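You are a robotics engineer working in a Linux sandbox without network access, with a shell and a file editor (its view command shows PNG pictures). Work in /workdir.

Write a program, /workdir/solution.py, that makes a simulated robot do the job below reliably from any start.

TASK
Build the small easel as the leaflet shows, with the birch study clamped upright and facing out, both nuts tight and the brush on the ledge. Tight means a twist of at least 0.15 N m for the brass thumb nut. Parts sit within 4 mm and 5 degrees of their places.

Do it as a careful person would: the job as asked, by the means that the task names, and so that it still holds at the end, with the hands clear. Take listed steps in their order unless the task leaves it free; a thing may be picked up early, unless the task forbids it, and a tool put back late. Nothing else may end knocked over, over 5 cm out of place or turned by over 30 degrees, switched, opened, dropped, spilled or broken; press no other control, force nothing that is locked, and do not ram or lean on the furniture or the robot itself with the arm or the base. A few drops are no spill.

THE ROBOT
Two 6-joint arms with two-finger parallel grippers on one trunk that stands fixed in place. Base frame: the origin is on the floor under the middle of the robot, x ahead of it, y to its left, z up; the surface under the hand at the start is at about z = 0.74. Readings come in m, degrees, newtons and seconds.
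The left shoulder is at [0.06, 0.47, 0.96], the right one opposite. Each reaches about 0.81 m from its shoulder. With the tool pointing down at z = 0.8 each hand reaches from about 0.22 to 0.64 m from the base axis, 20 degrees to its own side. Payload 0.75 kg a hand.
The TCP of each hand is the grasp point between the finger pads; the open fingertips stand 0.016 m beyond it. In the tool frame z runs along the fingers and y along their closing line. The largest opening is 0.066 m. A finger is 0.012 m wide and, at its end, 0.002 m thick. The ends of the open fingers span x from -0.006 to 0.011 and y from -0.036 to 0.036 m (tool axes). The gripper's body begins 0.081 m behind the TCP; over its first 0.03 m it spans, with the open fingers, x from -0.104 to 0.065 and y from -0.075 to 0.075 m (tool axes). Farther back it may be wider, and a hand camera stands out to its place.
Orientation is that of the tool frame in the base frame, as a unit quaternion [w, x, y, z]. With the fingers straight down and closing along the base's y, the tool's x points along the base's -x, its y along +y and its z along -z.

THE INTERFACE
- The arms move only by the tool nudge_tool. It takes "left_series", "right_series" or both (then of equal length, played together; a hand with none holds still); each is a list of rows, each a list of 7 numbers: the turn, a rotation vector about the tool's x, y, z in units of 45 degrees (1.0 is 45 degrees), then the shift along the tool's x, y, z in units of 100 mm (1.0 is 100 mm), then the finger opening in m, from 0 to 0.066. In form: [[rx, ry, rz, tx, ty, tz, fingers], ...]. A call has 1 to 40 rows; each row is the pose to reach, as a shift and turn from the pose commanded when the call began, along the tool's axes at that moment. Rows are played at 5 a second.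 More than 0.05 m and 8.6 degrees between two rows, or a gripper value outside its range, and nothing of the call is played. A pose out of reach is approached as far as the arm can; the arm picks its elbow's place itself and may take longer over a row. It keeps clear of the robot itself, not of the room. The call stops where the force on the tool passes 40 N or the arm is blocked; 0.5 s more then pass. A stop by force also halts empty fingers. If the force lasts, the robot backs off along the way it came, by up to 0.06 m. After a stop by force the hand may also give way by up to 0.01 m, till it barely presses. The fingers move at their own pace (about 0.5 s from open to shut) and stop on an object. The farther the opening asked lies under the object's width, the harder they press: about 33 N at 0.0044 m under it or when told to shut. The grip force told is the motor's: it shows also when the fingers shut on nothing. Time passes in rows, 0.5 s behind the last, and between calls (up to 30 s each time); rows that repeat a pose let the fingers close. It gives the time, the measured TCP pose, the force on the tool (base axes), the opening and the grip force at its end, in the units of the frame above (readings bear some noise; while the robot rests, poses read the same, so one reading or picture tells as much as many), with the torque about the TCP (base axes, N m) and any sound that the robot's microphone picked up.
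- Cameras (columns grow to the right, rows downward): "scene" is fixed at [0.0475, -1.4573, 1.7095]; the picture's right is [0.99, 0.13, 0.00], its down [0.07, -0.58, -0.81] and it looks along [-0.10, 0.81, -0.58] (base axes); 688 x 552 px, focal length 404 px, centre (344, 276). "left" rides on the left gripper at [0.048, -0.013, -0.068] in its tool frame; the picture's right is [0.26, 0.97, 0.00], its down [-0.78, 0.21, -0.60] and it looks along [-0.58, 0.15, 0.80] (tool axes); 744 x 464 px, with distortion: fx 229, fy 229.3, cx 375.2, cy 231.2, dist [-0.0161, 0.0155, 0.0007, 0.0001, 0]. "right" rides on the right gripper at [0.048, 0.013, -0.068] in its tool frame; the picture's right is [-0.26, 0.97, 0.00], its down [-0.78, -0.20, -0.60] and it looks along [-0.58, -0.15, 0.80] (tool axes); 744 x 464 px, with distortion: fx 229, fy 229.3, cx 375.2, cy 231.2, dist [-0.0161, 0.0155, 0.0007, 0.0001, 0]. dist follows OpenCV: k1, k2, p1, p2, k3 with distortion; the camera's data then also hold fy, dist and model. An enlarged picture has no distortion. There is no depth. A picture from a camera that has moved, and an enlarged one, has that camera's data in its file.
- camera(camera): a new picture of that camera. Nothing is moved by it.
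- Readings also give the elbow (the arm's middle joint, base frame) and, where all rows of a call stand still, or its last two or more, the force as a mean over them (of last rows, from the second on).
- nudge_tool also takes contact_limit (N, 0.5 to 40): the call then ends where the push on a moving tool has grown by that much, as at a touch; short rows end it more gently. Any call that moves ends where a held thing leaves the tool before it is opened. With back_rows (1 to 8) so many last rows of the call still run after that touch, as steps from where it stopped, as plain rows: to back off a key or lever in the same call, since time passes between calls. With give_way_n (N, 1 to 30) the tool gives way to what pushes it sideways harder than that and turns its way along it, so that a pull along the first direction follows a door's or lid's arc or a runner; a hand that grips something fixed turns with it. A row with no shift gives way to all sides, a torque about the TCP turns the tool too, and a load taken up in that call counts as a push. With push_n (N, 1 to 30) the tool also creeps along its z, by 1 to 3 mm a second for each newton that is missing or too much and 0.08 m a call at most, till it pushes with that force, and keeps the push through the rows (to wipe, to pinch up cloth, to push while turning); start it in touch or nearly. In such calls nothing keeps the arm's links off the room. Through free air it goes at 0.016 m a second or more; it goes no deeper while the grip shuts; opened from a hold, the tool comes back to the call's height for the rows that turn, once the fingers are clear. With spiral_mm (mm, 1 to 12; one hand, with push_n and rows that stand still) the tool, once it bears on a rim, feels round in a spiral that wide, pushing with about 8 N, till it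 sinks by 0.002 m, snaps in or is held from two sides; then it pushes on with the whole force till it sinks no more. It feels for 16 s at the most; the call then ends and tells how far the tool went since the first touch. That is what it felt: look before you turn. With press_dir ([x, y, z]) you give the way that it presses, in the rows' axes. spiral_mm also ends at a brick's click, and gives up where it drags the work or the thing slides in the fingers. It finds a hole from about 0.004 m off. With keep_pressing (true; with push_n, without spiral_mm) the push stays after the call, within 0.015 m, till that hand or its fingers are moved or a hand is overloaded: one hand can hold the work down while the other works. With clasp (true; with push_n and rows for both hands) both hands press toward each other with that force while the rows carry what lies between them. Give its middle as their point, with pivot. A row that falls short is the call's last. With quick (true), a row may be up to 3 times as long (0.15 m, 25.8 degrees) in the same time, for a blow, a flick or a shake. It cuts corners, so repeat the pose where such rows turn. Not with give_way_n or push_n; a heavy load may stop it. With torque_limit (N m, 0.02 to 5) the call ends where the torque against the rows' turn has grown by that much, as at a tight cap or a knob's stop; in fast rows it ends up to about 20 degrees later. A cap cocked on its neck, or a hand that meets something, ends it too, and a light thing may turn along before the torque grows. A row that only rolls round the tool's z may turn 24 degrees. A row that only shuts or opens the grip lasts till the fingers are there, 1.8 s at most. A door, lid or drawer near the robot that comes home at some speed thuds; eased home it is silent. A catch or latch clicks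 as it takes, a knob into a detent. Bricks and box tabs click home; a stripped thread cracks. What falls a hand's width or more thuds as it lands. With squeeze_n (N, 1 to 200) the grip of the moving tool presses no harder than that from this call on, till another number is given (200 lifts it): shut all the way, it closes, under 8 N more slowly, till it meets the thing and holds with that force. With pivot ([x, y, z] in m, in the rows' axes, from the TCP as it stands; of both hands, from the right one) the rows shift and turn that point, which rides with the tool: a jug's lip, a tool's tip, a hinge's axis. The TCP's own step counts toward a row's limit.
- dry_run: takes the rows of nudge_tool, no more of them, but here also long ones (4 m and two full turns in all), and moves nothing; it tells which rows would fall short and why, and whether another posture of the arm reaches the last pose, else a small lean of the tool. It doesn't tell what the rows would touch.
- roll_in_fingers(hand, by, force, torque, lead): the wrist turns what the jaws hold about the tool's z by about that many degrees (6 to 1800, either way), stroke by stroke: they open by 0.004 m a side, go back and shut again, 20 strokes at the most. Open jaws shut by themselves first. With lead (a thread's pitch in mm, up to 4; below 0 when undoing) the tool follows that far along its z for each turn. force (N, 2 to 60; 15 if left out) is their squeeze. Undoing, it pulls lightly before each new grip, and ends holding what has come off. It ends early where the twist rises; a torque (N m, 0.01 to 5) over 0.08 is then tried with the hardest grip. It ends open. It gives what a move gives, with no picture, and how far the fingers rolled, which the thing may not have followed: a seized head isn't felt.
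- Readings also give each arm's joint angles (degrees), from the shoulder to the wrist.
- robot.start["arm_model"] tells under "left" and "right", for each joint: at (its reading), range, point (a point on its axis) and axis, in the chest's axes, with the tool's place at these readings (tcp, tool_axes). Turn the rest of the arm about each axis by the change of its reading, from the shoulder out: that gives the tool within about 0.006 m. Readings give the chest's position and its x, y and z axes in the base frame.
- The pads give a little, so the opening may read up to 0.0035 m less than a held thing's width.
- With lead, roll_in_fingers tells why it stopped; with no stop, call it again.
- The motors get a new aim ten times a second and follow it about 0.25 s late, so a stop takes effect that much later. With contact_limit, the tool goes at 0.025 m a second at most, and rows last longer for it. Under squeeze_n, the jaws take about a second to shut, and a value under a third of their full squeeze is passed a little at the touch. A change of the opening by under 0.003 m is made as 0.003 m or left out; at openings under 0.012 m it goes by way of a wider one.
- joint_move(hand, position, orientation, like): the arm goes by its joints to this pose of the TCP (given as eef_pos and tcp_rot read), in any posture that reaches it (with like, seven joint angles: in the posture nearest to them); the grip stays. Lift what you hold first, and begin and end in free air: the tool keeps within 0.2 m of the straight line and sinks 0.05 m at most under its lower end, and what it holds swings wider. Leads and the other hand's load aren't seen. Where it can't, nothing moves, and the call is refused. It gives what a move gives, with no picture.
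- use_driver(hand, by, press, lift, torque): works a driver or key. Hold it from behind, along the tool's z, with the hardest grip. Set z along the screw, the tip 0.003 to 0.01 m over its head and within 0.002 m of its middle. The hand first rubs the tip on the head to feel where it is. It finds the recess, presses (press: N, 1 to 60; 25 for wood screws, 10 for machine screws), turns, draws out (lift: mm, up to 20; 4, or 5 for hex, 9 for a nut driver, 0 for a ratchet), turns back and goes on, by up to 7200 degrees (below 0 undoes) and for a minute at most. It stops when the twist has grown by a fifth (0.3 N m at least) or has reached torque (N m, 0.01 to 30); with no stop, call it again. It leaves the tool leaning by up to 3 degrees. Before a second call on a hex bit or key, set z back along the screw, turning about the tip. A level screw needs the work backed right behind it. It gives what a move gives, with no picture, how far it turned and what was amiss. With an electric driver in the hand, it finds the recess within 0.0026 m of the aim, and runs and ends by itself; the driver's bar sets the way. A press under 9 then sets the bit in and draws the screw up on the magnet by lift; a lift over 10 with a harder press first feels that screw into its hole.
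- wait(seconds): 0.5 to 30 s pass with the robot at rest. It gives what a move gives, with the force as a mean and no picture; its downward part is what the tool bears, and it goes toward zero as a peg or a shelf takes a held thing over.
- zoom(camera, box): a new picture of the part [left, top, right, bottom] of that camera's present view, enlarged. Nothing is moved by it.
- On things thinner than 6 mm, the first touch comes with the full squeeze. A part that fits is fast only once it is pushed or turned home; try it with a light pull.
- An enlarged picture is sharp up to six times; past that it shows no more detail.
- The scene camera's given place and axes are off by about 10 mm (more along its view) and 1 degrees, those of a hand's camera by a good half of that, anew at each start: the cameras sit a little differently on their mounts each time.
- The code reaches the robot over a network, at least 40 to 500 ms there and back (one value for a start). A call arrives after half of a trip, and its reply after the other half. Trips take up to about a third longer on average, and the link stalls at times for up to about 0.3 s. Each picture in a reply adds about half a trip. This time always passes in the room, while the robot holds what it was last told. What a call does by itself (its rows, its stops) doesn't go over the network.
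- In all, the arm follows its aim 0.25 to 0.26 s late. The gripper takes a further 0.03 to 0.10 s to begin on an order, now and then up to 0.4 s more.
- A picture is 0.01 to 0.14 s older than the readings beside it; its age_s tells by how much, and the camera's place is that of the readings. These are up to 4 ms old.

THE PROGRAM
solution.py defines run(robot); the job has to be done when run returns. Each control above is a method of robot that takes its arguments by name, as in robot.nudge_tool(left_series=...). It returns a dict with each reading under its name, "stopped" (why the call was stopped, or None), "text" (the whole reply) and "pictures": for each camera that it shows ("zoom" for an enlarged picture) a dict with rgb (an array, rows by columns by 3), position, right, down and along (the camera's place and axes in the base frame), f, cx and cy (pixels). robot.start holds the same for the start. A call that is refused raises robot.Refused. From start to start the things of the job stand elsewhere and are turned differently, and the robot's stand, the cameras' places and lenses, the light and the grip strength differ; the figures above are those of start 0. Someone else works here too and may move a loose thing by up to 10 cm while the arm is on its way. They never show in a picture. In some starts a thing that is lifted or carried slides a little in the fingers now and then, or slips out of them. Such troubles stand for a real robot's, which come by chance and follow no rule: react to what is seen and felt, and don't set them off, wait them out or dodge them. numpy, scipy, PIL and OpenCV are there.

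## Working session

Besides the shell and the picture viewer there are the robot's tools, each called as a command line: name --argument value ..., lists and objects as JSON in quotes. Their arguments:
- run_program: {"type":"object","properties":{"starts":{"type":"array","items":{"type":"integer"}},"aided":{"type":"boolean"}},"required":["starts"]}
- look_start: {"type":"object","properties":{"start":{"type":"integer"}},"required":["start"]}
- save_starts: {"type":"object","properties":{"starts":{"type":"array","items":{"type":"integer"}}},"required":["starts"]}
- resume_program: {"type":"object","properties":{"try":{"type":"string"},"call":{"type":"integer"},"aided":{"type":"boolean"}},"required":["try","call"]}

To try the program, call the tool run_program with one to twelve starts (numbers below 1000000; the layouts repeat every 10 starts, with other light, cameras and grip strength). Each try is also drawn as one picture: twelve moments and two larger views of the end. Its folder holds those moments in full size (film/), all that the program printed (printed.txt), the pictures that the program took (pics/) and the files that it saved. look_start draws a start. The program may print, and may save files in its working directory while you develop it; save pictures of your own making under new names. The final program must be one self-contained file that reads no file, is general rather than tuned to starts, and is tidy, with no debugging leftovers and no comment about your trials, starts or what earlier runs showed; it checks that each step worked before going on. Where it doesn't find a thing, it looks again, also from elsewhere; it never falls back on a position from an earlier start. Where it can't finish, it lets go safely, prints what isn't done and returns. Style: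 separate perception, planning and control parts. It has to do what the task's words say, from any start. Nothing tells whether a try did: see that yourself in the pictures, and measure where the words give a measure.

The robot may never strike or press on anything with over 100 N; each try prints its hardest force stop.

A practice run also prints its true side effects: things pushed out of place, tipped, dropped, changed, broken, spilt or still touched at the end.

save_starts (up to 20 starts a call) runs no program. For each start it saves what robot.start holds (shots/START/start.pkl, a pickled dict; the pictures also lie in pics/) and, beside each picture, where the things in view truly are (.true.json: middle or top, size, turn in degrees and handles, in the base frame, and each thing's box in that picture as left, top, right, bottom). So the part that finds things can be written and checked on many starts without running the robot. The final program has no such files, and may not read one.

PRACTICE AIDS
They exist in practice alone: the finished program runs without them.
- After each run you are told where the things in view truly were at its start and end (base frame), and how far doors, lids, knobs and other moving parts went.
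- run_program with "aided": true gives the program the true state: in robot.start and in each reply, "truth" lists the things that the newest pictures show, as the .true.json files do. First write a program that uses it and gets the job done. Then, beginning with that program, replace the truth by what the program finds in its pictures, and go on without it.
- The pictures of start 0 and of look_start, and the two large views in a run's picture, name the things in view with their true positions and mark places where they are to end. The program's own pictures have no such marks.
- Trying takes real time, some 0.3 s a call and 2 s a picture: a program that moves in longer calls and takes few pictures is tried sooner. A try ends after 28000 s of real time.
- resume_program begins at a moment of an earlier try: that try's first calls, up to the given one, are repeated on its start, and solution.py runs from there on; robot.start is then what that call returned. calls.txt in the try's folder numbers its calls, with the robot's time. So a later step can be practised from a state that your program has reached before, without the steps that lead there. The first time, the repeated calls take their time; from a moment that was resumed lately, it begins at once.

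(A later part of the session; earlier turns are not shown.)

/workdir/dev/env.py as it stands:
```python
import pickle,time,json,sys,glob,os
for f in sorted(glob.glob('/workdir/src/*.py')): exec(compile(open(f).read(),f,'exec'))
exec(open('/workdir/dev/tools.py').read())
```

```bash
cd /workdir && cat src/c_parts.py src/j_grasps.py
```

```text
LEAN = 10.9
SOCKETS = shift(-0.0253, 0, 0.0427) @ ry(LEAN)
SOCKET_DEPTH, POST_GAP, NUT_WIDTH = 0.030, 0.070, 0.0242
BOARD_HALF = np.array([0.175, 0.370])
TABLE_TOP, BOARD_THICKNESS = 0.740, 0.011
BOARD_TOP = TABLE_TOP + BOARD_THICKNESS
IN_FRONT = shift(0.49, 0, BOARD_TOP)
BOARD_FROM_BASE, HOLDER, RESTS = shift(-0.017), shift(0.135, -0.255), shift(-0.145)
STANDS = {"study": [HOLDER], "brush": [RESTS @ shift(z=0.014), RESTS @ shift(z=0.014) @ rz(180)]}
POSTS_ACROSS = (-70, 0, 70)


def base_shape():
    shape = Shape("wood")
    for y in (107, -107):
        shape.box(span(92.3), span(12, y), (3, 29), radius=1.3, ends=(False, True)).box(span(80), span(4, y), (0, 3), edges=False)
    shape.box(span(17), span(95), (-35, 0), frame=SOCKETS).box((61, 84.5), span(96), (6.8, 24.8), ends=(False, True))
    for y in POSTS_ACROSS:
        shape.rim(rectangle(0, y, 8.35, 9.4), 0, 1, SOCKETS)
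    return shape.done()


def post_shape(material, length, chamfer, inset):
    sections = [(0, inset), (chamfer, 0), (length - 5, 0), (length, 3)]
    return Shape(material).loft([(z, *span(8 - less), *span(9 - less)) for z, less in sections])


def ledge_shape():
    shape = Shape("wood").box((-42.8, 15.1), span(105), (0, 13.5))
    for x in ((-42.8, -39.6), (-24.9, -21.9)):
        shape.box(x, span(105), (11.5, 20.5), ends=(False, True))
    for y in POSTS_ACROSS:
        shape.rim(rectangle(0, y, 8.8, 9.8), 13.5, 1).rim(rectangle(0, y, 8.8, 9.8), 0, -1)
    return shape.done()


def study_shape():
    picture = rectangle(0, 0, 56.15, 83.6)
    return Shape("any").box(span(6), span(90), (0, 125)).rim(picture, 0, 1, shift(-0.006, 0, 0.0625) @ ry(-90)).done()


def clamp_shape():
    shape = Shape("wood").box(span(28), span(25), (0, 18.6))
    for frame in (np.eye(4), rz(180)):
        shape.loft([(-6.4, 26, 28, -25, 25), (2, 19.5, 28, -25, 25)], frame, ends=(True, False))
    return shape.rim(rectangle(0, 0, 8.55, 9.6), 18.6, 1).rim(rectangle(0, 0, 8.55, 9.6), 0, -1).done()


def rail_shape():
    shape = Shape("wood").box(span(15), span(90), (0, 14))
    for z, up in ((14, 1), (0, -1)):
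        shape.rim(rectangle(0, 0, 8.8, 9.8), z, up).rim(circle(4.5, 16, 70), z, up).rim(circle(4.5, 16, -70), z, up)
    return shape.done()


def nut_shape():
    shape = Shape("brass", 0.8).rod([(4.6, 12.2), (15.4, 12.2)], slack=0.3).rod([(0, 7), (5.5, 7)])
    shape.rod([(15, 10), (16, 10)], edges=False)
    shape.rim(circle(11.5, 32), 16, 1, hole=False, bevel=1).rim(circle(12.2, 32), 4.6, -1, hole=False, slack=0.4)
    return shape.rim(circle(3.25, 12), 16, 1, bevel=2).rim(circle(7, 20), 0, -1, hole=False).rim(circle(3.25, 12), 0, -1, bevel=2).done()


def brush_shape():
    handle = [(-82, 2.2), (-70, 3.2), (-30, 5.3), (15, 5.4), (38, 4.3)]
    shape = Shape("teal").rod(handle, rx(-90), slack=0.3).rod([(38, 4.4), (85, 4.4)], rx(-90), edges=False)
    return shape.rim(circle(4.2, 12), 39, -1, rx(-90), hole=False, slack=0.5).done()


def with_fittings(shape):
    """Adds the study's holder and the brush's rests, which stand on the board."""
    for side in (1, -1):
        for x in ((7, 21), (-21, -7)):
            shape.box(x, span(8, 60 * side), (0, 28), frame=HOLDER, edges=False)
        shape.box(span(13), span(4.5, 28.5 * side), (0, 17), frame=RESTS, edges=False)
    return shape.done()


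def board_shape():
    return with_fittings(Shape("board", 4).box(*(span(1000 * half) for half in BOARD_HALF), (-1000 * BOARD_THICKNESS, 0)))


FITTINGS = with_fittings(Shape("wood"))
SHAPES = {
    "board": board_shape(), "base": base_shape(), "ledge": ledge_shape(), "study": study_shape(),
    "upright": post_shape("wood", 205, 3.1, 1.8).rod([(205, 2.7), (230.5, 2.7)]).rim(circle(2.2, 8), 231, 1, hole=False, slack=0.3).done(),
    "mast": post_shape("dark wood", 250, 5, 3).done(), "clamp": clamp_shape(), "rail": rail_shape(), "nut": nut_shape(), "brush": brush_shape(),
}
FRAME, NUTS = ("upright 1", "upright 2", "ledge", "mast", "study", "clamp", "rail"), ("nut 1", "nut 2")
LOOSE_PARTS = ("study", "ledge", "mast", "upright 1", "upright 2", "rail", "clamp", "brush", "nut 1", "nut 2")
WAYS_TO_LIE = {
    "base": [np.eye(4)], "brush": [np.eye(4)], "rail": [np.eye(4), ry(90)], "nut": [np.eye(4), rx(180), rx(90)],
    "upright": [ry(90), ry(90) @ rz(90)], "mast": [ry(90), ry(90) @ rz(90)], "study": [np.eye(4), ry(90), ry(-90)],
    "ledge": [np.eye(4), rx(180), ry(90), ry(-90)], "clamp": [np.eye(4), rx(180), rx(90), ry(90)],
}


def kind(name):
    """'upright 2' is of the kind 'upright'."""
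    return name.split()[0]


def shape_of(name):
    return SHAPES[kind(name)]


def laid(name, rotation, x=0.0, y=0.0):
    """The pose of a part that lies on the board, turned so and with its middle at x, y."""
    corners = shape_of(name).corners @ rotation[:3, :3].T
    middle = rotation[:3, :3] @ shape_of(name).centre
    return pose(rotation, (x - middle[0], y - middle[1], BOARD_TOP - corners[..., 2].min()))


def middle_of(name, place):
    return apply(place, shape_of(name).centre)


SIDES = ("left", "right")
OTHER = {"left": "right", "right": "left"}
SHOULDERS = {"left": shift(0.06, 0.47, 0), "right": shift(0.06, -0.47, 0)}
MOUNTS = {"left": pose(turn([-31.2, -23.96, 72.41]), [0.0485, -0.0125, -0.0668]),
          "right": pose(turn([-25.71, -33.35, 100.82]), [0.0473, 0.0116, -0.0684])}
FINGER = [(-81, -21, 21, 6, 22), (-58, -27, 28, 6, 23), (-40, -23, 21, 5.5, 24), (-22, -15.4, 15.9, 3.8, 18.7), (16, -1.35, 8.55, -0.13, 1.5)]
FULLY_OPEN = 0.066
PINCH = np.array([0.003, 0, 0.014])


def finger_section(z, opening, sign, more=0.0):
    x0, x1, y0, y1 = (np.interp(z, [row[0] for row in FINGER], [row[k] for row in FINGER]) for k in range(1, 5))
    return (z, x0 - more, x1 + more, *sorted((sign * (opening / 2 + y0 - min(more, 0.6)), sign * (opening / 2 + y1 + more))))


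def finger_tips(opening):
    """The straight ends of both fingers, whose edges show how the camera is mounted."""
    shape = Shape("finger", 1)
    for sign in (1, -1):
        shape.loft([finger_section(z, 1000 * opening, sign) for z in (-22, 16)], radius=0, ends=(False, True))
    return shape.done()


@functools.lru_cache(maxsize=None)
def finger_shadows(millimetres):
    """Both fingers, a little enlarged, as they hide things from a camera."""
    shape = Shape("finger")
    for sign in (1, -1):
        for levels, more in (((-22, 16.8), 0.9), ((-36, -21), 1.5), ((-58, -33), 4), ((-81, -57), 4)):
            shape.loft([finger_section(z, millimetres, sign, more) for z in levels], radius=0, edges=False)
    return shape.box(span(24), span(75), (-100, -72), edges=False).done()


@functools.lru_cache(maxsize=None)
def finger_blocks(millimetres):
    """Both fingers in thin slices, as they collide."""
    shape, levels = Shape("finger"), (-81, -58, -44, -30, -17, -6, 2, 8, 13, 16)
    for sign, pair in itertools.product((1, -1), zip(levels, levels[1:])):
        shape.loft([finger_section(z, millimetres, sign) for z in pair], edges=False)
    return shape.done()


def solid_boxes(*boxes):
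    shape = Shape("robot")
    for x, y, z, *frame in boxes:
        shape.box(x, y, z, frame=frame[0] if frame else np.eye(4), edges=False)
    return shape.done()


def hand_shape(side):
    """The last block is the one that can meet the arm's own forearm."""
    return solid_boxes((span(22), span(75), (-100, -81)), (span(29), span(75), (-116, -100)), ((-45, 26), span(26), (-165, -105)),
                       (span(28), span(32), (-222, -160)), (span(10), span(10), (-28, -2), MOUNTS[side]),
                       ((20, 55), span(6, 1000 * MOUNTS[side][1, 3]), (-96, -80)), ((-70, -30), span(14), (-150, -118)),
                       (span(23), span(22), span(17), shift(-0.085, 0, -0.126) @ ry(25)))


HANDS = {side: hand_shape(side) for side in SIDES}
LINKS = {1: solid_boxes(((-30, 30), span(45), (0, 320)), ((0, 90), span(50), (270, 335))),
         2: solid_boxes((span(32), span(40), (-20, 300)))}


# ============================================================================
# PLANNING 2: where each part goes, and the ways to hold it
# ============================================================================

# seats: poses in the sockets' axes. gates: the heights over its seat at which the part meets a hole or a post.
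# tips: where along its y it does so. leeway: how far off they may be. drop: the height at which it is let go.
# alike: moves from the seat that will do as well. mass: in kilograms.
Fitting = collections.namedtuple("Fitting", "seats gates tips leeway drop alike mass")
HALF_TURNS, BOTH_POSTS = [np.eye(4), rz(180)], (POST_GAP, -POST_GAP)
ALONG_GROOVE = [shift(y=y) for y in (0, -0.04, -0.05, -0.06, -0.07)]
FITTINGS_OF = {
    "upright": Fitting([shift(0, y, -SOCKET_DEPTH) for y in BOTH_POSTS], [SOCKET_DEPTH], [0], 0.002, 0, HALF_TURNS, 0.04),
    "ledge": Fitting([np.eye(4)], [0.201, 0.175], BOTH_POSTS, 0.0028, 0, [np.eye(4)], 0.11),
    "mast": Fitting([shift(z=-SOCKET_DEPTH)], [SOCKET_DEPTH + 0.0135], [0], 0.0028, 0, HALF_TURNS, 0.05),
    "study": Fitting([shift(-0.0148, 0, 0.0135)], [0.007], (0.06, -0.02), 0.0016, 0, ALONG_GROOVE, 0.16),
    "clamp": Fitting([shift(z=0.1385)], [0.0815], [0], 0.0028, 0, HALF_TURNS, 0.035),
    "rail": Fitting([shift(z=0.175)], [0.045, 0.026], BOTH_POSTS, 0.0018, 0, HALF_TURNS, 0.045),
    "nut": Fitting([shift(0, y, 0.189) for y in BOTH_POSTS], [0.005], [0], 0.0014, 0.007, [rz(a) for a in range(0, 360, 15)], 0.05),
    "brush": Fitting([shift(-0.0322, 0, 0.0189)], [0.008], BOTH_POSTS, 0.003, 0.016, [ry(a) for a in range(0, 360, 10)], 0.01),
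}
STAND_OFF, LIFT, HOVER = 0.05, 0.055, 0.025
NUT_PINCH = PINCH * [0.5, 1, 1]
FROM_THE_FRONT = ("study", "brush")


class Grasps:
    """Poses of the tool in a part's axes, the part's width between the fingers, and a cost for each."""

    def __init__(self, poses, widths, costs):
        self.poses, self.widths, self.costs = np.array(poses), np.array(widths), np.array(costs)
        self.openings = np.minimum(self.widths + np.where(self.widths < 0.011, 0.008, 0.013), FULLY_OPEN)

    def __len__(self):
        return len(self.poses)

    def __getitem__(self, index):
        index = np.atleast_1d(index)
        return Grasps(self.poses[index], self.widths[index], self.costs[index])

    def best(self, costs, count):
        """The cheapest, at these further costs."""
        total = self.costs + costs
        order = np.argsort(total, kind="stable")[:min(count, np.isfinite(total).sum())]
        return Grasps(self.poses[order], self.widths[order], total[order])

    def varied(self, count):
        """The indices of the first few that differ clearly from one another."""
        points, free, chosen = apply_each(self.poses, PINCH), np.ones(len(self), bool), []
        while free.any() and len(chosen) < count:
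            chosen.append(free.argmax())
            alike = np.einsum("nij,ij->nj", self.poses[:, :3, 1:3], self.poses[chosen[-1], :3, 1:3]).min(axis=1) > 0.8
            free &= ~alike | (np.linalg.norm(points - points[chosen[-1]], axis=1) > 0.015)
        return chosen

    def twists(self, part, places):
        """For each grasp and place, the torque in N m with which the part's weight tries to swing it between the fingers."""
        levers = np.cross(self.poses[:, :3, 1], SHAPES[part].centre - apply_each(self.poses, PINCH))
        return np.abs(levers @ places[:, 2, :3].T) * 9.8 * FITTINGS_OF[part].mass


def pinches(closing, width, points, step=15, cost=0.0, skews=(0,), pinch=PINCH):
    """Grasps from all round a closing line, either way up. Width and points are in millimetres."""
    across = unit(np.cross(closing, EX if abs(closing[2]) > 0.9 else EZ))
    first = pose(np.c_[across, closing, np.cross(across, closing)], (0, 0, 0))
    return [(shift(*np.array(point) / 1000) @ first @ ry(angle) @ rx(slant) @ flip @ shift(*-pinch), width / 1000, cost + (slant / 9) ** 2)
            for point in points for angle in np.arange(0, 360, step) for slant in skews for flip in HALF_TURNS]


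def grasp_table(part):
    if part in ("upright", "mast"):
        points = [(0, 0, z) for z in range(45, 200 if part == "upright" else 240, 20)]
        return pinches(EX, 16, points) + pinches(EY, 18, points)
    if part == "ledge":
        return (pinches(EX, 58, [(-13.85, y, 7.5) for y in (0, 35, -35, 70, -70, 90, -90, 96, -96)], 7.5)
                + pinches(EZ, 20.5, [(-30, 0, 10.25)], cost=1) + pinches(EZ, 13.5, [(6, 35, 6.75), (6, -35, 6.75)], cost=1))
    if part == "study":
        points = [(0, -83.5, z) for z in (45, 63, 90)] + [(0, y, z) for y in (0, -15, -30, -45) for z in (70, 95, 112)]
        return pinches(EX, 12, points, 10, skews=(0, 5, -5, 10, -10))
    if part == "clamp":
        return pinches(EY, 50, [(0, 0, 9)], 7.5) + pinches(EX, 56, [(0, 0, 9)], 7.5, cost=0.3)
    if part == "rail":
        return (pinches(EX, 30, [(0, y, 7.5) for y in (0, 25, -25, 50, -50, 78, -78)], 10)
                + pinches(EZ, 14, [(0, 35, 7), (0, -35, 7)], cost=1))
    if part == "nut":
        return [grasp for a in range(0, 180, 10) for z in (8, 10.5)
                for grasp in pinches(rz(a)[:3, 0], 1000 * NUT_WIDTH, [(0, 0, z)], 7.5, (z - 8) / 10, pinch=NUT_PINCH)]
    if part == "brush":
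        return [grasp for a in range(0, 180, 30) for grasp in pinches(ry(a)[:3, 0], 10.6, [(0, 0, 0)], pinch=PINCH - 0.0015 * EZ)]
    return [(tool, width, 8 * abs(x) / 1000 + tool[2, 2] ** 2)
            for x in range(-72, 50, 12) for tool, width, _ in pinches(EY, 24, [(x, -107, 13), (x, 107, 13)], 10)]


@functools.lru_cache(maxsize=None)
def grasps_of(part):
    """The grasps in which the open hand clears the part. Those near its middle are the cheapest."""
    grasps, itself = Grasps(*zip(*grasp_table(part))), Obstacles([(SHAPES[part], np.eye(4))])
    gaps = [itself.hand_gaps(side, grasps.poses @ shift(z=-back), grasps.openings, 0.003) for side, back in zip(SIDES, (0, 0.025))]
    twists = np.linalg.norm(grasps.twists(part, np.array([np.eye(4), rx(90), ry(90)])), axis=1) if part in FITTINGS_OF else 0
    return grasps.best(np.where(np.min(gaps, axis=0) > 0.001, twists / 0.1, np.inf), len(grasps))


def coaxial(grasps):
    """Which grasps hold a nut straight from above, so that the tool's roll turns it."""
    return (grasps.poses[:, 2, 2] < -np.cos(np.radians(8))) & (np.linalg.norm(grasps.poses[:, :2, 3], axis=1) < 0.005)


def lines_of(places, grasps, lift):
    """For each place and grasp the tool's poses: from the top of the lift down to the grasp, and back from it."""
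    tools = places[None, :, None] @ grasps.poses[:, None, None]
    count = 1 + int(np.ceil(np.linalg.norm(lift) / 0.025))
    raised = np.array([shift(*lift * share) for share in np.linspace(1, 0, count)]) @ tools
    backed = tools @ np.array([shift(z=-STAND_OFF * share) for share in (0.5, 1)])
    return np.concatenate([raised, backed], axis=2)
```

```bash
cd /workdir && cat dev/hooks.py dev/build.py dev/t36.py dev/e13.py
```

```text
# ---------------------------------------------------------------- DEV HOOKS
import pickle,time,base64,zlib,traceback,os
np.set_printoptions(precision=1,suppress=True,linewidth=200)
class Counting:
    def __init__(s,robot,n): s.robot,s.start,s.n,s.clock,s.truth=robot,robot.start,n,0,{}
    def __getattr__(s,name):
        f=getattr(s.robot,name)
        if name=='Refused': return f
        def call(**kw):
            s.n+=1; r=f(**kw); s.clock=r.get('clock',s.clock)
            if r.get('truth'): s.truth=r['truth']
            extra=[l for l in r['text'].split('\n') if not l.startswith(('left_','right_','chest','clock','right joints','left joints','stops so far','truth')) and name not in('zoom','camera')]
            if extra: log('   !',name,' | '.join(extra)[:600])
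            return r
        return call
R=None; LOGF=None; SHOTS=[]; CUR=[None]
def log(*a):
    LOGF.write('%4d %5.0f '%(R.n,R.clock)+' '.join(str(x) for x in a)+'\n'); LOGF.flush()
def short(v):
    if isinstance(v,np.ndarray): return str((v[:3,3]*1e3)) if v.shape==(4,4) else (str(v.round(3)) if v.size<4 else '..')
    if isinstance(v,Grasps): return 'pinch%s z%s y%s'%(apply(v.poses[0],PINCH)*1e3,v.poses[0][:3,2],v.poses[0][:3,1])
    if isinstance(v,Step): return '%s %.1f'%(v.action,v.cost)
    if isinstance(v,float): return '%.4f'%v
    if isinstance(v,(list,tuple)): return '['+','.join(short(x) for x in v[:4])+']'
    return str(v)[:40]
def trace(cls,name,after=None,before=True):
    f=getattr(cls,name)
    def g(self,*a,**k):
        if before: log('>',name,*map(short,a))
        r=f(self,*a,**k)
        if after: after(self,r,*a,**k)
        return r
    setattr(cls,name,g)
def flush_pic():
    if CUR[0] is None: return
    n,side,pic,items,state=CUR[0]; CUR[0]=None
    im=np.clip(pic.rgb,0,255).astype(np.uint8); raw=im.copy(); y=16
    for name,fit in items:
        for u,a in zip(fit.outline.pixels,fit.agree): cv2.circle(im,tuple(int(v) for v in np.rint(u*8)),9,(0,200,0) if a>.3 else (255,0,0),-1,cv2.LINE_AA,3)
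    cv2.putText(im,'%d %s '%(n,side)+' '.join('%s %.2f'%(a,f.quality) for a,f in items),(4,y),0,.5,(255,0,255),1,cv2.LINE_AA)
    cv2.imwrite('v%04d.jpg'%n,im[...,::-1],[1,85])
    if KEEP: pickle.dump((side,pic.f,pic.centre,pic.tint,state),open('v%04d.pkl'%n,'wb'))
    if items: log('    see',n,side,' '.join('%s %.2f/%d%s'%(a,f.quality,f.count,'/s%.2f'%f.support if f.support<.25 else '') for a,f in items))
def state_of(T): return pickle.dumps(T.__dict__)
def new_pic(eyes,pic,side,*a,**k): flush_pic(); CUR[0]=(R.n,side,pic,[],state_of(eyes.tracker))
trace(Eyes,'picture',new_pic,False)
def took(T,r,frame,name,fit):
    if CUR[0]: CUR[0][3].append((name,fit))
trace(Tracker,'take',took,False)
LAST=[None]
trace(Eyes,'fit',lambda e,f,*a,**k:LAST.__setitem__(0,f if LAST[0] is None or (f and f.quality>LAST[0].quality) else LAST[0]),False)
def measured(eyes,ok,side,pic,name,*a,**k):
    if ok is not None and not ok and CUR[0]: CUR[0][3].append(('BAD-'+name,LAST[0]))
    LAST[0]=None
trace(Eyes,'measure',measured,False)
for n in ('look','survey','calibrate'): trace(Eyes,n,lambda *a,**k:flush_pic(),False)
MOVES=[]
_follow=Arm.follow
def follow2(arm,path,pace,free=True,**k):
    T=arm.tracker; q0=T.readings[arm.side].copy(); d0=arm.direction.copy(); c0=arm.nominal.solve(arm.command); t0=R.clock
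    ok=_follow(arm,path,pace,free,**k); w=path[-1]-T.offsets[arm.side]
    MOVES.append(dict(n=R.n,side=arm.side,q0=q0,d0=d0,c0=c0,want=w,q=T.readings[arm.side].copy(),d=arm.direction.copy(),c=arm.nominal.solve(arm.command),g=arm.weight(w),free=free and ok,dt=R.clock-t0,path=paced(path-T.offsets[arm.side],pace)))
    pickle.dump(MOVES,open('moves.pkl','wb')); return ok
Arm.follow=follow2
def followed(arm,ok,path,pace,free=True,**k):
    T=arm.tracker; goal=T.linkage(arm.side).tool(path[-1])@T.local[arm.side]; e=(arm.tool()-goal)[:3,3]*1e3
    log('    move',arm.side,'%.0fmm'%(1e3*np.linalg.norm(ARM.tool(path[-1])[:3,3]-ARM.tool(path[0])[:3,3])),'' if free else 'contact','' if ok else 'STOPPED','err',e,'%.1fdeg'%apart(goal,arm.tool())[1],'F',np.array(arm.reply[arm.side+'_ft_force']),'w %.1f'%(1e3*T.opening[arm.side]))
trace(Arm,'follow',followed,False)
trace(Arm,'grip',lambda a,r,o:log('    grip',a.side,'%.1f -> %.1f'%(o*1e3,r*1e3),a.reply[a.side+'_finger_force']),False)
trace(Arm,'resume')
trace(Dragging,'pull',lambda d,r,*a,**k:log('  * drag',d.name,d.tracker.local[d.name][:3,3]*1e3,'yaw %.1f wrist %.1f'%(heading(d.tracker.local[d.name]),heading(d.arm.tool()@inv(d.first))),'friction %.1f'%d.friction),False)
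for n in ('park','find','locate','reach_for','let_go','hand_over','lay','watch'): trace(Handling,n)
def inspected(s,r,*a,**k):
    T=s.tracker; g=to_twist(inv(T.local[s.name])) 
    log('  * %s offs'%s.name,(s.offsets()*1e3).ravel(),'turn',turn_of(inv(s.place(0))@T.place(s.name)),'doubt %.2f'%(1e3*s.doubt()),'pinch',apply(inv(T.local[s.name]),PINCH)*1e3,'z',(inv(T.local[s.name])[:3,2]*57.3))
trace(Seating,'inspect',inspected,False)
for n in ('line_up','lower'): trace(Seating,n)
trace(Screwing,'sweep',lambda s,r,*a,**k:log('  * twist %.3f idle %.3f roll %.0f small %d'%(s.twist(),np.median(s.idle),s.roll(),s.small_steps)),False)
trace(Screwing,'inspect',lambda s,r,*a,**k:log('  * nut height %.2f'%(1e3*s.height()),apply(inv(s.axis())@s.arm.tool(),NUT_PINCH)*1e3),False)
trace(Planner,'grasp_along',lambda p,r,name,places:log('PLAN drag',name,len(places),short(r) if r else None,places[-1][:3,3]*1e3),False)
for n in ('first_step','next_step'): trace(Planner,n,lambda p,r,name,*a,**k:log('PLAN',name,short(r) if r else None,r and p.tracker.linkage(r[0]).solve(r[2].place@r[1].poses[0]).round()),False)
def report(job):
    T=job.tracker
    for n in T.children('base'):
        k=FITTINGS_OF[kind(n)]; e=min((inv(SOCKETS@s@a)@T.local[n] for s in k.seats for a in k.alike),key=lambda m:apart(m,np.eye(4))[0]+1e-4*apart(m,np.eye(4))[1])
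        log('  = ',n,e[:3,3]*1e3,turn_of(e))
def save(job):
    d={'n':R.n,'T':job.tracker.__dict__,'tint':job.eyes.tint,'lens':{s:(l.f,l.centre,l.size) for s,l in job.eyes.lens.items()},
       'arms':{s:dict(command=a.command,direction=a.direction,fingers=a.fingers,lag=a.lag.__dict__,reply={k:v for k,v in a.reply.items() if k not in('pictures','arm_model')}) for s,a in job.arms.items()},
       'job':{k:v for k,v in job.__dict__.items() if k not in('robot','tracker','arms','eyes','planner','seat')},'step':STEP[0]}
    pickle.dump(d,open('ck%04d.pkl'%R.n,'wb')); log('CHECKPOINT',R.n)
STEP=[0]
_advance=Job.advance
def advance(job,*a,**k): save(job); return _advance(job,*a,**k)
Job.advance=advance
_drag=Job.drag
def drag(job,*a,**k): save(job); return _drag(job,*a,**k)
Job.drag=drag
_init=Trouble.__init__
def tinit(s,*a): log('TROUBLE',*a); _init(s,*a)
Trouble.__init__=tinit
def run(robot):
    global R,LOGF
    LOGF=open('log.txt','w'); t0=time.time()
    if RESUME:
        d=pickle.loads(zlib.decompress(base64.b64decode(RESUME))); R=Counting(robot,d['n'])
        R.start=dict(d['arms']['left']['reply'],pictures={s:dict(f=l[0],cx=l[1][0]+.5,cy=l[1][1]+.5,rgb=np.zeros((l[2][1],l[2][0],3))) for s,l in d['lens'].items()}); R.start['chest position']=[0,0,.96]
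        job=Job(R); job.tracker.__dict__.update(d['T']); job.eyes.tint=d['tint']; job.__dict__.update(d['job'])
        for s,a in d['arms'].items(): job.arms[s].lag.__dict__.update(a.pop('lag')); job.arms[s].__dict__.update(a)
        first=d['step']
    else: R=Counting(robot,0); job=Job(R); first=0
    try:
        if 'experiment' in globals(): experiment(job)
        else:
            for k,step in enumerate(job.steps()):
                if k>=UNTIL: break
                if k>=first: STEP[0]=k; log('STEP',k); save(job); step(); report(job)
            STEP[0]=k+(k<UNTIL)
    except Trouble as t: print('Not done:',t)
    except Exception: log(traceback.format_exc()); print(traceback.format_exc()[-900:])
    flush_pic(); save(job)
    T=job.tracker
    for n in T.parts(): log('END',n,T.parent[n],middle_of(n,T.place(n))*1e3,'%.1f'%heading(T.place(n)@(ry(-90) if kind(n) in('mast','upright') else np.eye(4))))
    print('calls',R.n,'clock',R.clock,'real %.0f'%(time.time()-t0),'cpu %.0f'%time.process_time())
"""build.py [final] [until=N] [resume=runs/X/ckN.pkl] [exp=file]"""
import sys,glob,base64,zlib
a=dict(x.split('=') if '=' in x else (x,1) for x in sys.argv[1:])
s=''.join(open(f).read() for f in sorted(glob.glob('/workdir/src/*.py')))
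if 'final' not in a:
    s+='\nUNTIL=%s; KEEP=True\nRESUME=%r\n'%(a.get('until',99),base64.b64encode(zlib.compress(open(a['resume'],'rb').read())).decode() if 'resume' in a else '')
    s+=open('/workdir/dev/hooks.py').read()
    if 'exp' in a: s+=open(a['exp']).read()
compile(s,'solution.py','exec'); open('/workdir/solution.py','w').write(s.rstrip()+'\n'); print(len(s.split('\n')),'lines')
exec(open('dev/env.py').read()); exec(open('dev/mock.py').read()); np.set_printoptions(precision=2)
T=loadck('028',974); P=Planner(T); s='right'; name='brush'
G=inv(T.local[name]); print(apply(G,PINCH)*1e3,G[:3,:3])
for label,g in (('real',Grasps([G],[T.opening[s]],[0.])),('ideal',grasps_of('brush')[[0]])):
  for dr in (0.016,0.010):
    up=P.easel()[:3,2]; places=shift(*up*dr)@P.seats(name)
    L=lines_of(places,g,P.approach(name)[:3,3]-up*.016)[0]; q=T.linkage(s).solve(L); ok=np.isfinite(q).all(axis=(1,2)); sp=Space(T.linkage(s),s,P.scenery((name,)))
    print(label,dr,g.openings)
    for k in np.flatnonzero(ok):
        gaps=sp.gaps(q[k],g.openings[0]); worst=min(P.scenery((name,)),key=lambda b:Space(T.linkage(s),s,[b]).gaps(q[k],g.openings[0]).min())
        print('  ',describe(T,s,places[k]@g.poses[0]),(gaps*1e3).round(1),[n for n in SHAPES if SHAPES[n] is worst[0]])
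def experiment(job):
    for k,step in enumerate(job.steps()):
        if k>=12: STEP[0]=k; log('STEP',k); save(job); step(); report(job)
```

```bash
cd /workdir && cat src/f_tracker.py src/h_eyes.py
```

```text
# ============================================================================
# PERCEPTION 2: keeping track of the parts and of the arms' own errors
# ============================================================================

JOINT_ERROR = np.array([0.8, 0.8, 0.8, 2.0, 1.5, 2.0])
WOBBLE = spread(0.35, 0.08)
FIT_FLOOR = spread(0.12, 0.07)


class Tracker:
    """A Kalman filter over a tree of poses. Each arm is a chain of root, joints, tool (named by its side)
    and camera. A part hangs on the room, on the base or on the tool that holds it."""

    def __init__(self, chest):
        self.parent, self.local, self.slot, self.lever = {}, {}, {}, {}
        self.covariance = np.zeros((0, 0))
        self.readings = {side: np.zeros(6) for side in SIDES}
        self.offsets = {side: np.zeros(6) for side in SIDES}
        self.opening = {side: FULLY_OPEN for side in SIDES}
        self.add("trunk", "room", shift(*chest), spread((0.1, 0.1, 8), 0.05))
        for side in SIDES:
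            self.add(side + " root", "trunk", SHOULDERS[side], spread(3, 0.25))
            self.add(side + " joints", side + " root", np.eye(4), np.diag(np.radians(JOINT_ERROR) ** 2))
            self.add(side, side + " joints", np.eye(4), WOBBLE)
            self.add(side + " camera", side, MOUNTS[side], spread((3.5, 3.5, 6), 0.6))

    def add(self, name, parent, local, covariance):
        """Enters a pose, and forgets what was known of it."""
        if name not in self.slot:
            self.slot[name] = slice(len(self.covariance), len(self.covariance) + 6)
            self.covariance = np.pad(self.covariance, (0, 6))
        slot = self.slot[name]
        self.covariance[slot], self.covariance[:, slot] = 0, 0
        self.covariance[slot, slot] = covariance
        self.parent[name], self.local[name] = parent, local

    def forget(self, name):
        self.parent.pop(name, None)

    def knows(self, name):
        return name in self.parent

    def parts(self):
        return [name for name in self.parent if kind(name) in SHAPES]

    def children(self, parent):
        return [name for name in self.parts() if self.parent[name] == parent]

    def held(self, side):
        return next(iter(self.children(side)), None)

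    def place(self, name):
        return np.eye(4) if name == "room" else self.place(self.parent[name]) @ self.local[name]

    def angles(self, side):
        """The true joint angles."""
        return self.readings[side] + self.offsets[side]

    def linkage(self, side):
        return Linkage(self.place(side + " root"))

    def slope(self, name):
        """The twist of a pose for each error in the filter."""
        if name == "room":
            return np.zeros((6, len(self.covariance)))
        slope = adjoint(inv(self.local[name])) @ self.slope(self.parent[name])
        slope[:, self.slot[name]] += self.lever.get(name, np.eye(6))
        return slope

    def between(self, frame, name):
        """The pose of name in the axes of frame, and its slope."""
        relative = inv(self.place(frame)) @ self.place(name)
        return relative, self.slope(name) - adjoint(inv(relative)) @ self.slope(frame)

    def belief(self, frame, name):
        """The pose of name in the axes of frame, and its covariance."""
        relative, slope = self.between(frame, name)
        return relative, slope @ self.covariance @ slope.T

    def attach(self, name, parent):
        self.local[name], slope = self.between(parent, name)
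        change = np.eye(len(self.covariance))
        change[self.slot[name]] = slope
        self.parent[name], self.covariance = parent, change @ self.covariance @ change.T

    def loosen(self, name, covariance):
        self.covariance[self.slot[name], self.slot[name]] += covariance

    def moved(self, side, readings):
        """Takes new joint readings. The tool's small unexplained error fades as the arm moves on."""
        keep, slot = np.exp(-np.sqrt(np.abs(readings - self.readings[side]).max() / 25)), self.slot[side]
        self.covariance[slot] *= keep
        self.covariance[:, slot] *= keep
        self.loosen(side, (1 - keep ** 2) * WOBBLE)
        self.local[side], self.readings[side] = blend(np.eye(4), self.local[side], keep), readings
        self.bend(side)

    def bend(self, side):
        self.local[side + " joints"], self.lever[side + " joints"] = ARM.tool(self.angles(side)), ARM.jacobian(self.angles(side))

    def step(self, change):
        for name in self.parent:
            if name in self.lever:
                self.offsets[kind(name)] += np.degrees(change[self.slot[name]])
                self.bend(kind(name))
            else:
                self.local[name] = self.local[name] @ from_twist(change[self.slot[name]])

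    def correct(self, frame, name, place, information, pull=np.zeros(6)):
        """Takes a measurement of name in the axes of frame. Its cost for a twist t
        from place is t @ information @ t / 2 - pull @ t."""
        total = np.zeros(len(self.covariance))
        for _ in range(3):
            relative, slope = self.between(frame, name)
            miss = to_twist(inv(place) @ relative) - slope @ total
            gain = self.covariance @ slope.T @ np.linalg.inv(np.eye(6) + information @ slope @ self.covariance @ slope.T)
            change = gain @ (pull - information @ miss) - total
            self.step(change)
            total += change
        self.covariance = self.covariance - gain @ information @ slope @ self.covariance
        self.covariance = (self.covariance + self.covariance.T) / 2

    def take(self, frame, name, fit):
        """Takes a Fit, trusting it no further than FIT_FLOOR."""
        soften = np.linalg.inv(np.eye(6) + fit.information @ FIT_FLOOR)
        self.correct(frame, name, fit.place, soften @ fit.information, soften @ fit.pull)

    def assume(self, frame, name, place, covariance, axes=np.eye(4)):
        """Takes it that name lies at place, within a covariance given in axes (a pose in those of name)."""
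        back = adjoint(inv(axes))
        self.correct(frame, name, place, back.T @ np.linalg.inv(covariance) @ back)


# ============================================================================
# PERCEPTION 4: looking through the hands' cameras
# ============================================================================

FAIR, GOOD, SUPPORTED = 0.55, 0.76, 0.16


class Eyes:
    """Takes pictures, and brings what they show into the tracker."""

    def __init__(self, robot, tracker):
        self.robot, self.tracker = robot, tracker
        self.lens = {side: Picture(robot.start["pictures"][side]) for side in SIDES}
        self.tint = {side: np.zeros(2) for side in SIDES}

    def picture(self, side, points=None):
        """A picture that is enlarged on some points of the room, or the whole view."""
        lens = self.lens[side]
        middle, half = lens.size / 2, lens.size / 2
        if points is not None:
            seen = apply(inv(self.tracker.place(side + " camera")), np.reshape(points, (-1, 3)))
            pixels = np.clip(lens.project(seen), 0, lens.size)
            low, high = pixels.min(axis=0) - 8, pixels.max(axis=0) + 8
            half = half * np.clip(((high - low) / lens.size).max(), 1 / 6, 1)
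            middle = np.clip((low + high) / 2, half, lens.size - half)
        reply = self.robot.zoom(camera=side, box=[int(round(v)) for v in np.r_[middle - half, middle + half]])
        return Picture(reply["pictures"]["zoom"], self.tint[side])

    def bodies(self, side, without=()):
        """All that can hide a part from a camera: shapes and their poses in the camera's axes."""
        tracker, bodies = self.tracker, []
        for name in tracker.parts():
            if name not in without:
                bodies.append((shape_of(name), tracker.place(name)))
        for arm in (side, OTHER[side]):
            bodies.append((finger_shadows(round(1000 * tracker.opening[arm])), tracker.place(arm)))
        frames = tracker.linkage(OTHER[side]).frames(tracker.angles(OTHER[side]))
        bodies += [(HANDS[OTHER[side]], frames[6]), (LINKS[1], frames[1]), (LINKS[2], frames[2])]
        back = inv(tracker.place(side + " camera"))
        return [(shape, back @ place) for shape, place in bodies]

    def shadows(self, side, name):
        return [solid for shape, place in self.bodies(side, (name,)) for solid in shape.solids_at(place, 0.0003)]

    def calibrate(self, side):
        """Learns how the camera is mounted from the ends of its own fingers."""
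        tracker, camera = self.tracker, side + " camera"
        tips = finger_tips(tracker.opening[side])
        picture = self.picture(side, apply(tracker.place(side), tips.corners * [1.5, 1.25, 1]))
        fit = fit_shape(picture, tips, *tracker.belief(camera, side))
        if fit and fit.quality > GOOD:
            tracker.take(camera, side, fit)
            return True
        return False

    def balance(self, side, picture):
        """Takes the board's colour as grey from now on."""
        grid = np.stack(np.meshgrid(*(np.linspace(-0.9, 0.9, 30) * half for half in BOARD_HALF), [0]), axis=-1).reshape(-1, 3)
        points = apply(self.tracker.belief(side + " camera", "board")[0], grid)
        points = points[(points[:, 2] > 0.05) & picture.contains(picture.project(points), 2)]
        points = points[~hidden(points, self.shadows(side, "board"))]
        if len(points) > 100:
            self.tint[side] = picture.tint = picture.tint + np.median(picture.hues(picture.sample(picture.project(points)[None])[0]), axis=1)

    def fit(self, side, picture, name, slack, move=np.eye(4)):
        prior, covariance = self.tracker.belief(side + " camera", name)
        return fit_shape(picture, shape_of(name), prior @ move, covariance + slack, self.shadows(side, name))

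    def slips(self, name):
        """Long ways that a held part may have slid along the fingers or swung round them, in its own axes."""
        pinch = inv(self.tracker.local[name]) @ shift(*PINCH)
        length = np.eye(3)[shape_of(name).size.argmax()]
        swings = [pinch @ ry(sign * angle) @ inv(pinch) for angle in (18, 36, 54, 72) for sign in (1, -1)]
        return swings + [shift(*sign * way * length) for way in (0.015, 0.03, 0.045) for sign in (1, -1)]

    def slacks(self, name):
        """How far a part may have got from where it was: left alone, after a touch, and after a slip or a push."""
        shape, tracker = shape_of(name), self.tracker
        parent = tracker.parent[name]
        if parent in SIDES:
            carry = adjoint(inv(tracker.local[name]) @ shift(*PINCH))
            widths = (0.1, 0.1), ((1.2, 0.2, 1.2), (0.6, 2, 0.6)), ((5, 1, 5), (4, 9, 3))
            return [carry @ spread(*width) @ carry.T for width in widths]
        if parent == "base":
            widths = (0.02, 0.02), (0.3, 0.3), (3, 3)
        elif name in ("base", "board"):
            widths = (0, 0), ((0.5, 0.5, 0), (0, 0, 0.2)), ((7, 7, 0), (0, 0, 4))
        else:
            widths = (0.02, 0.02), ((1.5, 1.5, 0.1), (0.1, 0.1, 1)), ((8, 8, 3), (5, 5, 8))
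        return [shape.spread(*width, inv(tracker.place(name))) for width in widths]

    def measure(self, side, picture, name, touched=False):
        """Refines a part's pose, and tells whether the picture confirmed it. None where too little of the part is in view."""
        def worth(fit):
            return fit.quality - 0.35 * (touched and name != "base" and fit.support < SUPPORTED)

        slacks = self.slacks(name)
        best, used = self.fit(side, picture, name, slacks[touched]), slacks[touched]
        if best is None or best.count < 12:
            return None
        tries = [(np.eye(4), 0)] if worth(best) < (GOOD if touched else FAIR) else []
        if touched and self.tracker.parent[name] in SIDES:
            tries += [(move, GOOD) for move in self.slips(name)]
        count = best.count
        for move, least in tries:
            if not least or worth(best) < FAIR + 0.05:
                wide = self.fit(side, picture, name, slacks[2], move)
                if wide and worth(wide) > max(worth(best) + 0.1, least) and wide.count > 0.6 * count:
                    best, used = wide, slacks[2] * (25 if least else 1)
        sound = worth(best) > FAIR
        if sound:
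            self.tracker.loosen(name, used)
            self.tracker.take(side + " camera", name, best)
        return sound

    def look(self, side, names, points, touched=()):
        """Measures the base and the named parts in a new picture of some points. Gives the parts that it showed."""
        picture = self.picture(side, points)
        names = [name for name in dict.fromkeys(["base", *names]) if self.tracker.knows(name)]
        return {name for name in names if self.measure(side, picture, name, name in touched)}

    def whole(self, name, grow=0.008):
        """Points of the room that enclose a part."""
        shape = shape_of(name)
        corners = shape.corners.reshape(-1, 3)
        return apply(self.tracker.place(name), corners + np.sign(corners - shape.centre) * grow)

    def rest(self, name):
        """Tells the tracker that a part lies flat, where it seems to and is well on the board."""
        tracker = self.tracker
        place = tracker.place(name)
        flat, middle = flat_near(name, place), middle_of(name, place)
        inside = name in ("base", "board") or np.all(np.abs(apply(inv(tracker.place("board")), middle)[:2]) < BOARD_HALF - 0.03)
        rise = abs(middle_of(name, flat)[2] - middle[2])
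        if name != "brush" and inside and (name == "base" or apart(flat, place)[1] < 6 and rise < 0.005):
            axes = pose(inv(flat), shape_of(name).centre)
            tracker.assume("room", name, flat, spread((200, 200, 0.25), (0.12, 0.12, 200)), axes)

    def shown(self, side, covered, points):
        """Which points (camera axes) are in the camera's whole view, and not at a covered pixel."""
        pixels = self.lens[side].project(points)
        inside = self.lens[side].contains(pixels, 12) & (points[..., 2] > 0.02)
        columns, rows = np.moveaxis(pixels * inside[..., None], -1, 0).astype(int)
        return inside & ~covered[rows, columns]

    def identify(self, side, name, guesses, least):
        """Enlarges the spot of some guesses (poses in the room) and enters the one that fits, if any does."""
        tracker, shape, camera = self.tracker, shape_of(name), side + " camera"
        reach = np.array(list(itertools.product((-0.014, 0.014), repeat=3)))
        picture = self.picture(side, apply(guesses[0], shape.corners).reshape(-1, 1, 3) + reach)
        back, others = inv(tracker.place(camera)), self.shadows(side, name)
        doubt = shape.spread(8 if name == "base" else 3.5, 3 if shape.size.max() > 0.1 else 8)
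        enough = FAIR + (0.07 if kind(name) == "nut" else 0.17)

        def best_of(places):
            fits = [fit_shape(picture, shape, back @ place, doubt, others) for place in places]
            whole = [fit for fit in fits if fit and fit.count > (least - 0.25) * len(Outline(picture, shape, fit.place))]
            return max(whole, key=lambda fit: fit.quality, default=None)

        fit = best_of(guesses)
        if kind(name) == "nut" and not (fit and fit.quality > enough):
            fit = best_of(guesses + leaning_nuts(guesses[0]))
        if not (fit and fit.quality > enough):
            return False
        tracker.add(name, "room", tracker.place(camera) @ fit.place, shape.spread(40, 10))
        tracker.take(camera, name, fit)
        self.rest(name)
        return True

    def search(self, side, picture, name, covered, thorough):
        """Looks for a part anywhere in the whole view: lying in its usual way or, if thorough, in any.
        Gives the poses at which it may lie but does not show well enough."""
        tracker, camera, hints = self.tracker, self.tracker.place(side + " camera"), []
        solids = [solid for part in tracker.parts() if part != "board"
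                  for solid in shape_of(part).solids_at(tracker.belief(side + " camera", part)[0])]
        if tracker.knows("board") and name not in STANDS:
            solids += FITTINGS.solids_at(tracker.belief(side + " camera", "board")[0])
        zone = zone_over(tracker.place("board"), 0.12 if thorough else 0.03) if tracker.knows("board") else zone_over(IN_FRONT, 0.1)
        explained = covered | silhouette(picture, solids)
        guesses = candidates(picture, camera, name, explained, 4 if thorough else 1, zone)
        if name in STANDS:
            guesses = [tracker.place("board") @ stand for stand in STANDS[name]] + (guesses if thorough or name != "study" else [])
        least = 0.6 if name == "base" else 0.75 if thorough else 0.9
        for _ in range(4 if thorough else 2):
            near = [np.linalg.norm(middle_of(name, guess)[:2] - middle_of(name, guesses[0])[:2]) < 0.04 for guess in guesses]
            if guesses and self.shown(side, covered, apply(inv(camera) @ guesses[0], shape_of(name).point)).mean() < least:
                hints.append(guesses[0])
            elif guesses and self.identify(side, name, list(itertools.compress(guesses, near))[:8], least):
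                return []
            guesses = [guess for guess, tried in zip(guesses, near) if not tried]
        return hints[:1]

    def covered(self, side, own=False):
        """The pixels of the whole view that the robot covers, or only the camera's own hand."""
        bodies = self.bodies(side, self.tracker.parts())[:1 if own else None]
        return silhouette(self.lens[side], [solid for shape, place in bodies for solid in shape.solids_at(place)])

    def survey(self, side, wanted, thorough=False):
        """Measures all known parts in the whole view and searches it for the wanted ones.
        Gives points of the room that deserve a better look."""
        tracker, picture, hints = self.tracker, self.picture(side), []
        covered = self.covered(side)[:picture.size[1], :picture.size[0]]
        if not tracker.knows("base"):
            hints = [apply(place, SHAPES["base"].point) for place in self.search(side, picture, "base", covered, False)]
        if not tracker.knows("base"):
            return hints
        if not tracker.knows("board"):
            tracker.add("board", "room", tracker.place("base") @ BOARD_FROM_BASE, spread((12, 12, 0.05), (0.02, 0.02, 2)))
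        self.balance(side, picture)
        for name in ["base", "board"] + [name for name in tracker.children("room") if name not in ("base", "board")]:
            self.measure(side, picture, name)
        for name in wanted:
            if not tracker.knows(name):
                hints += [apply(place, shape_of(name).point) for place in self.search(side, picture, name, covered, thorough)]
        return hints
```

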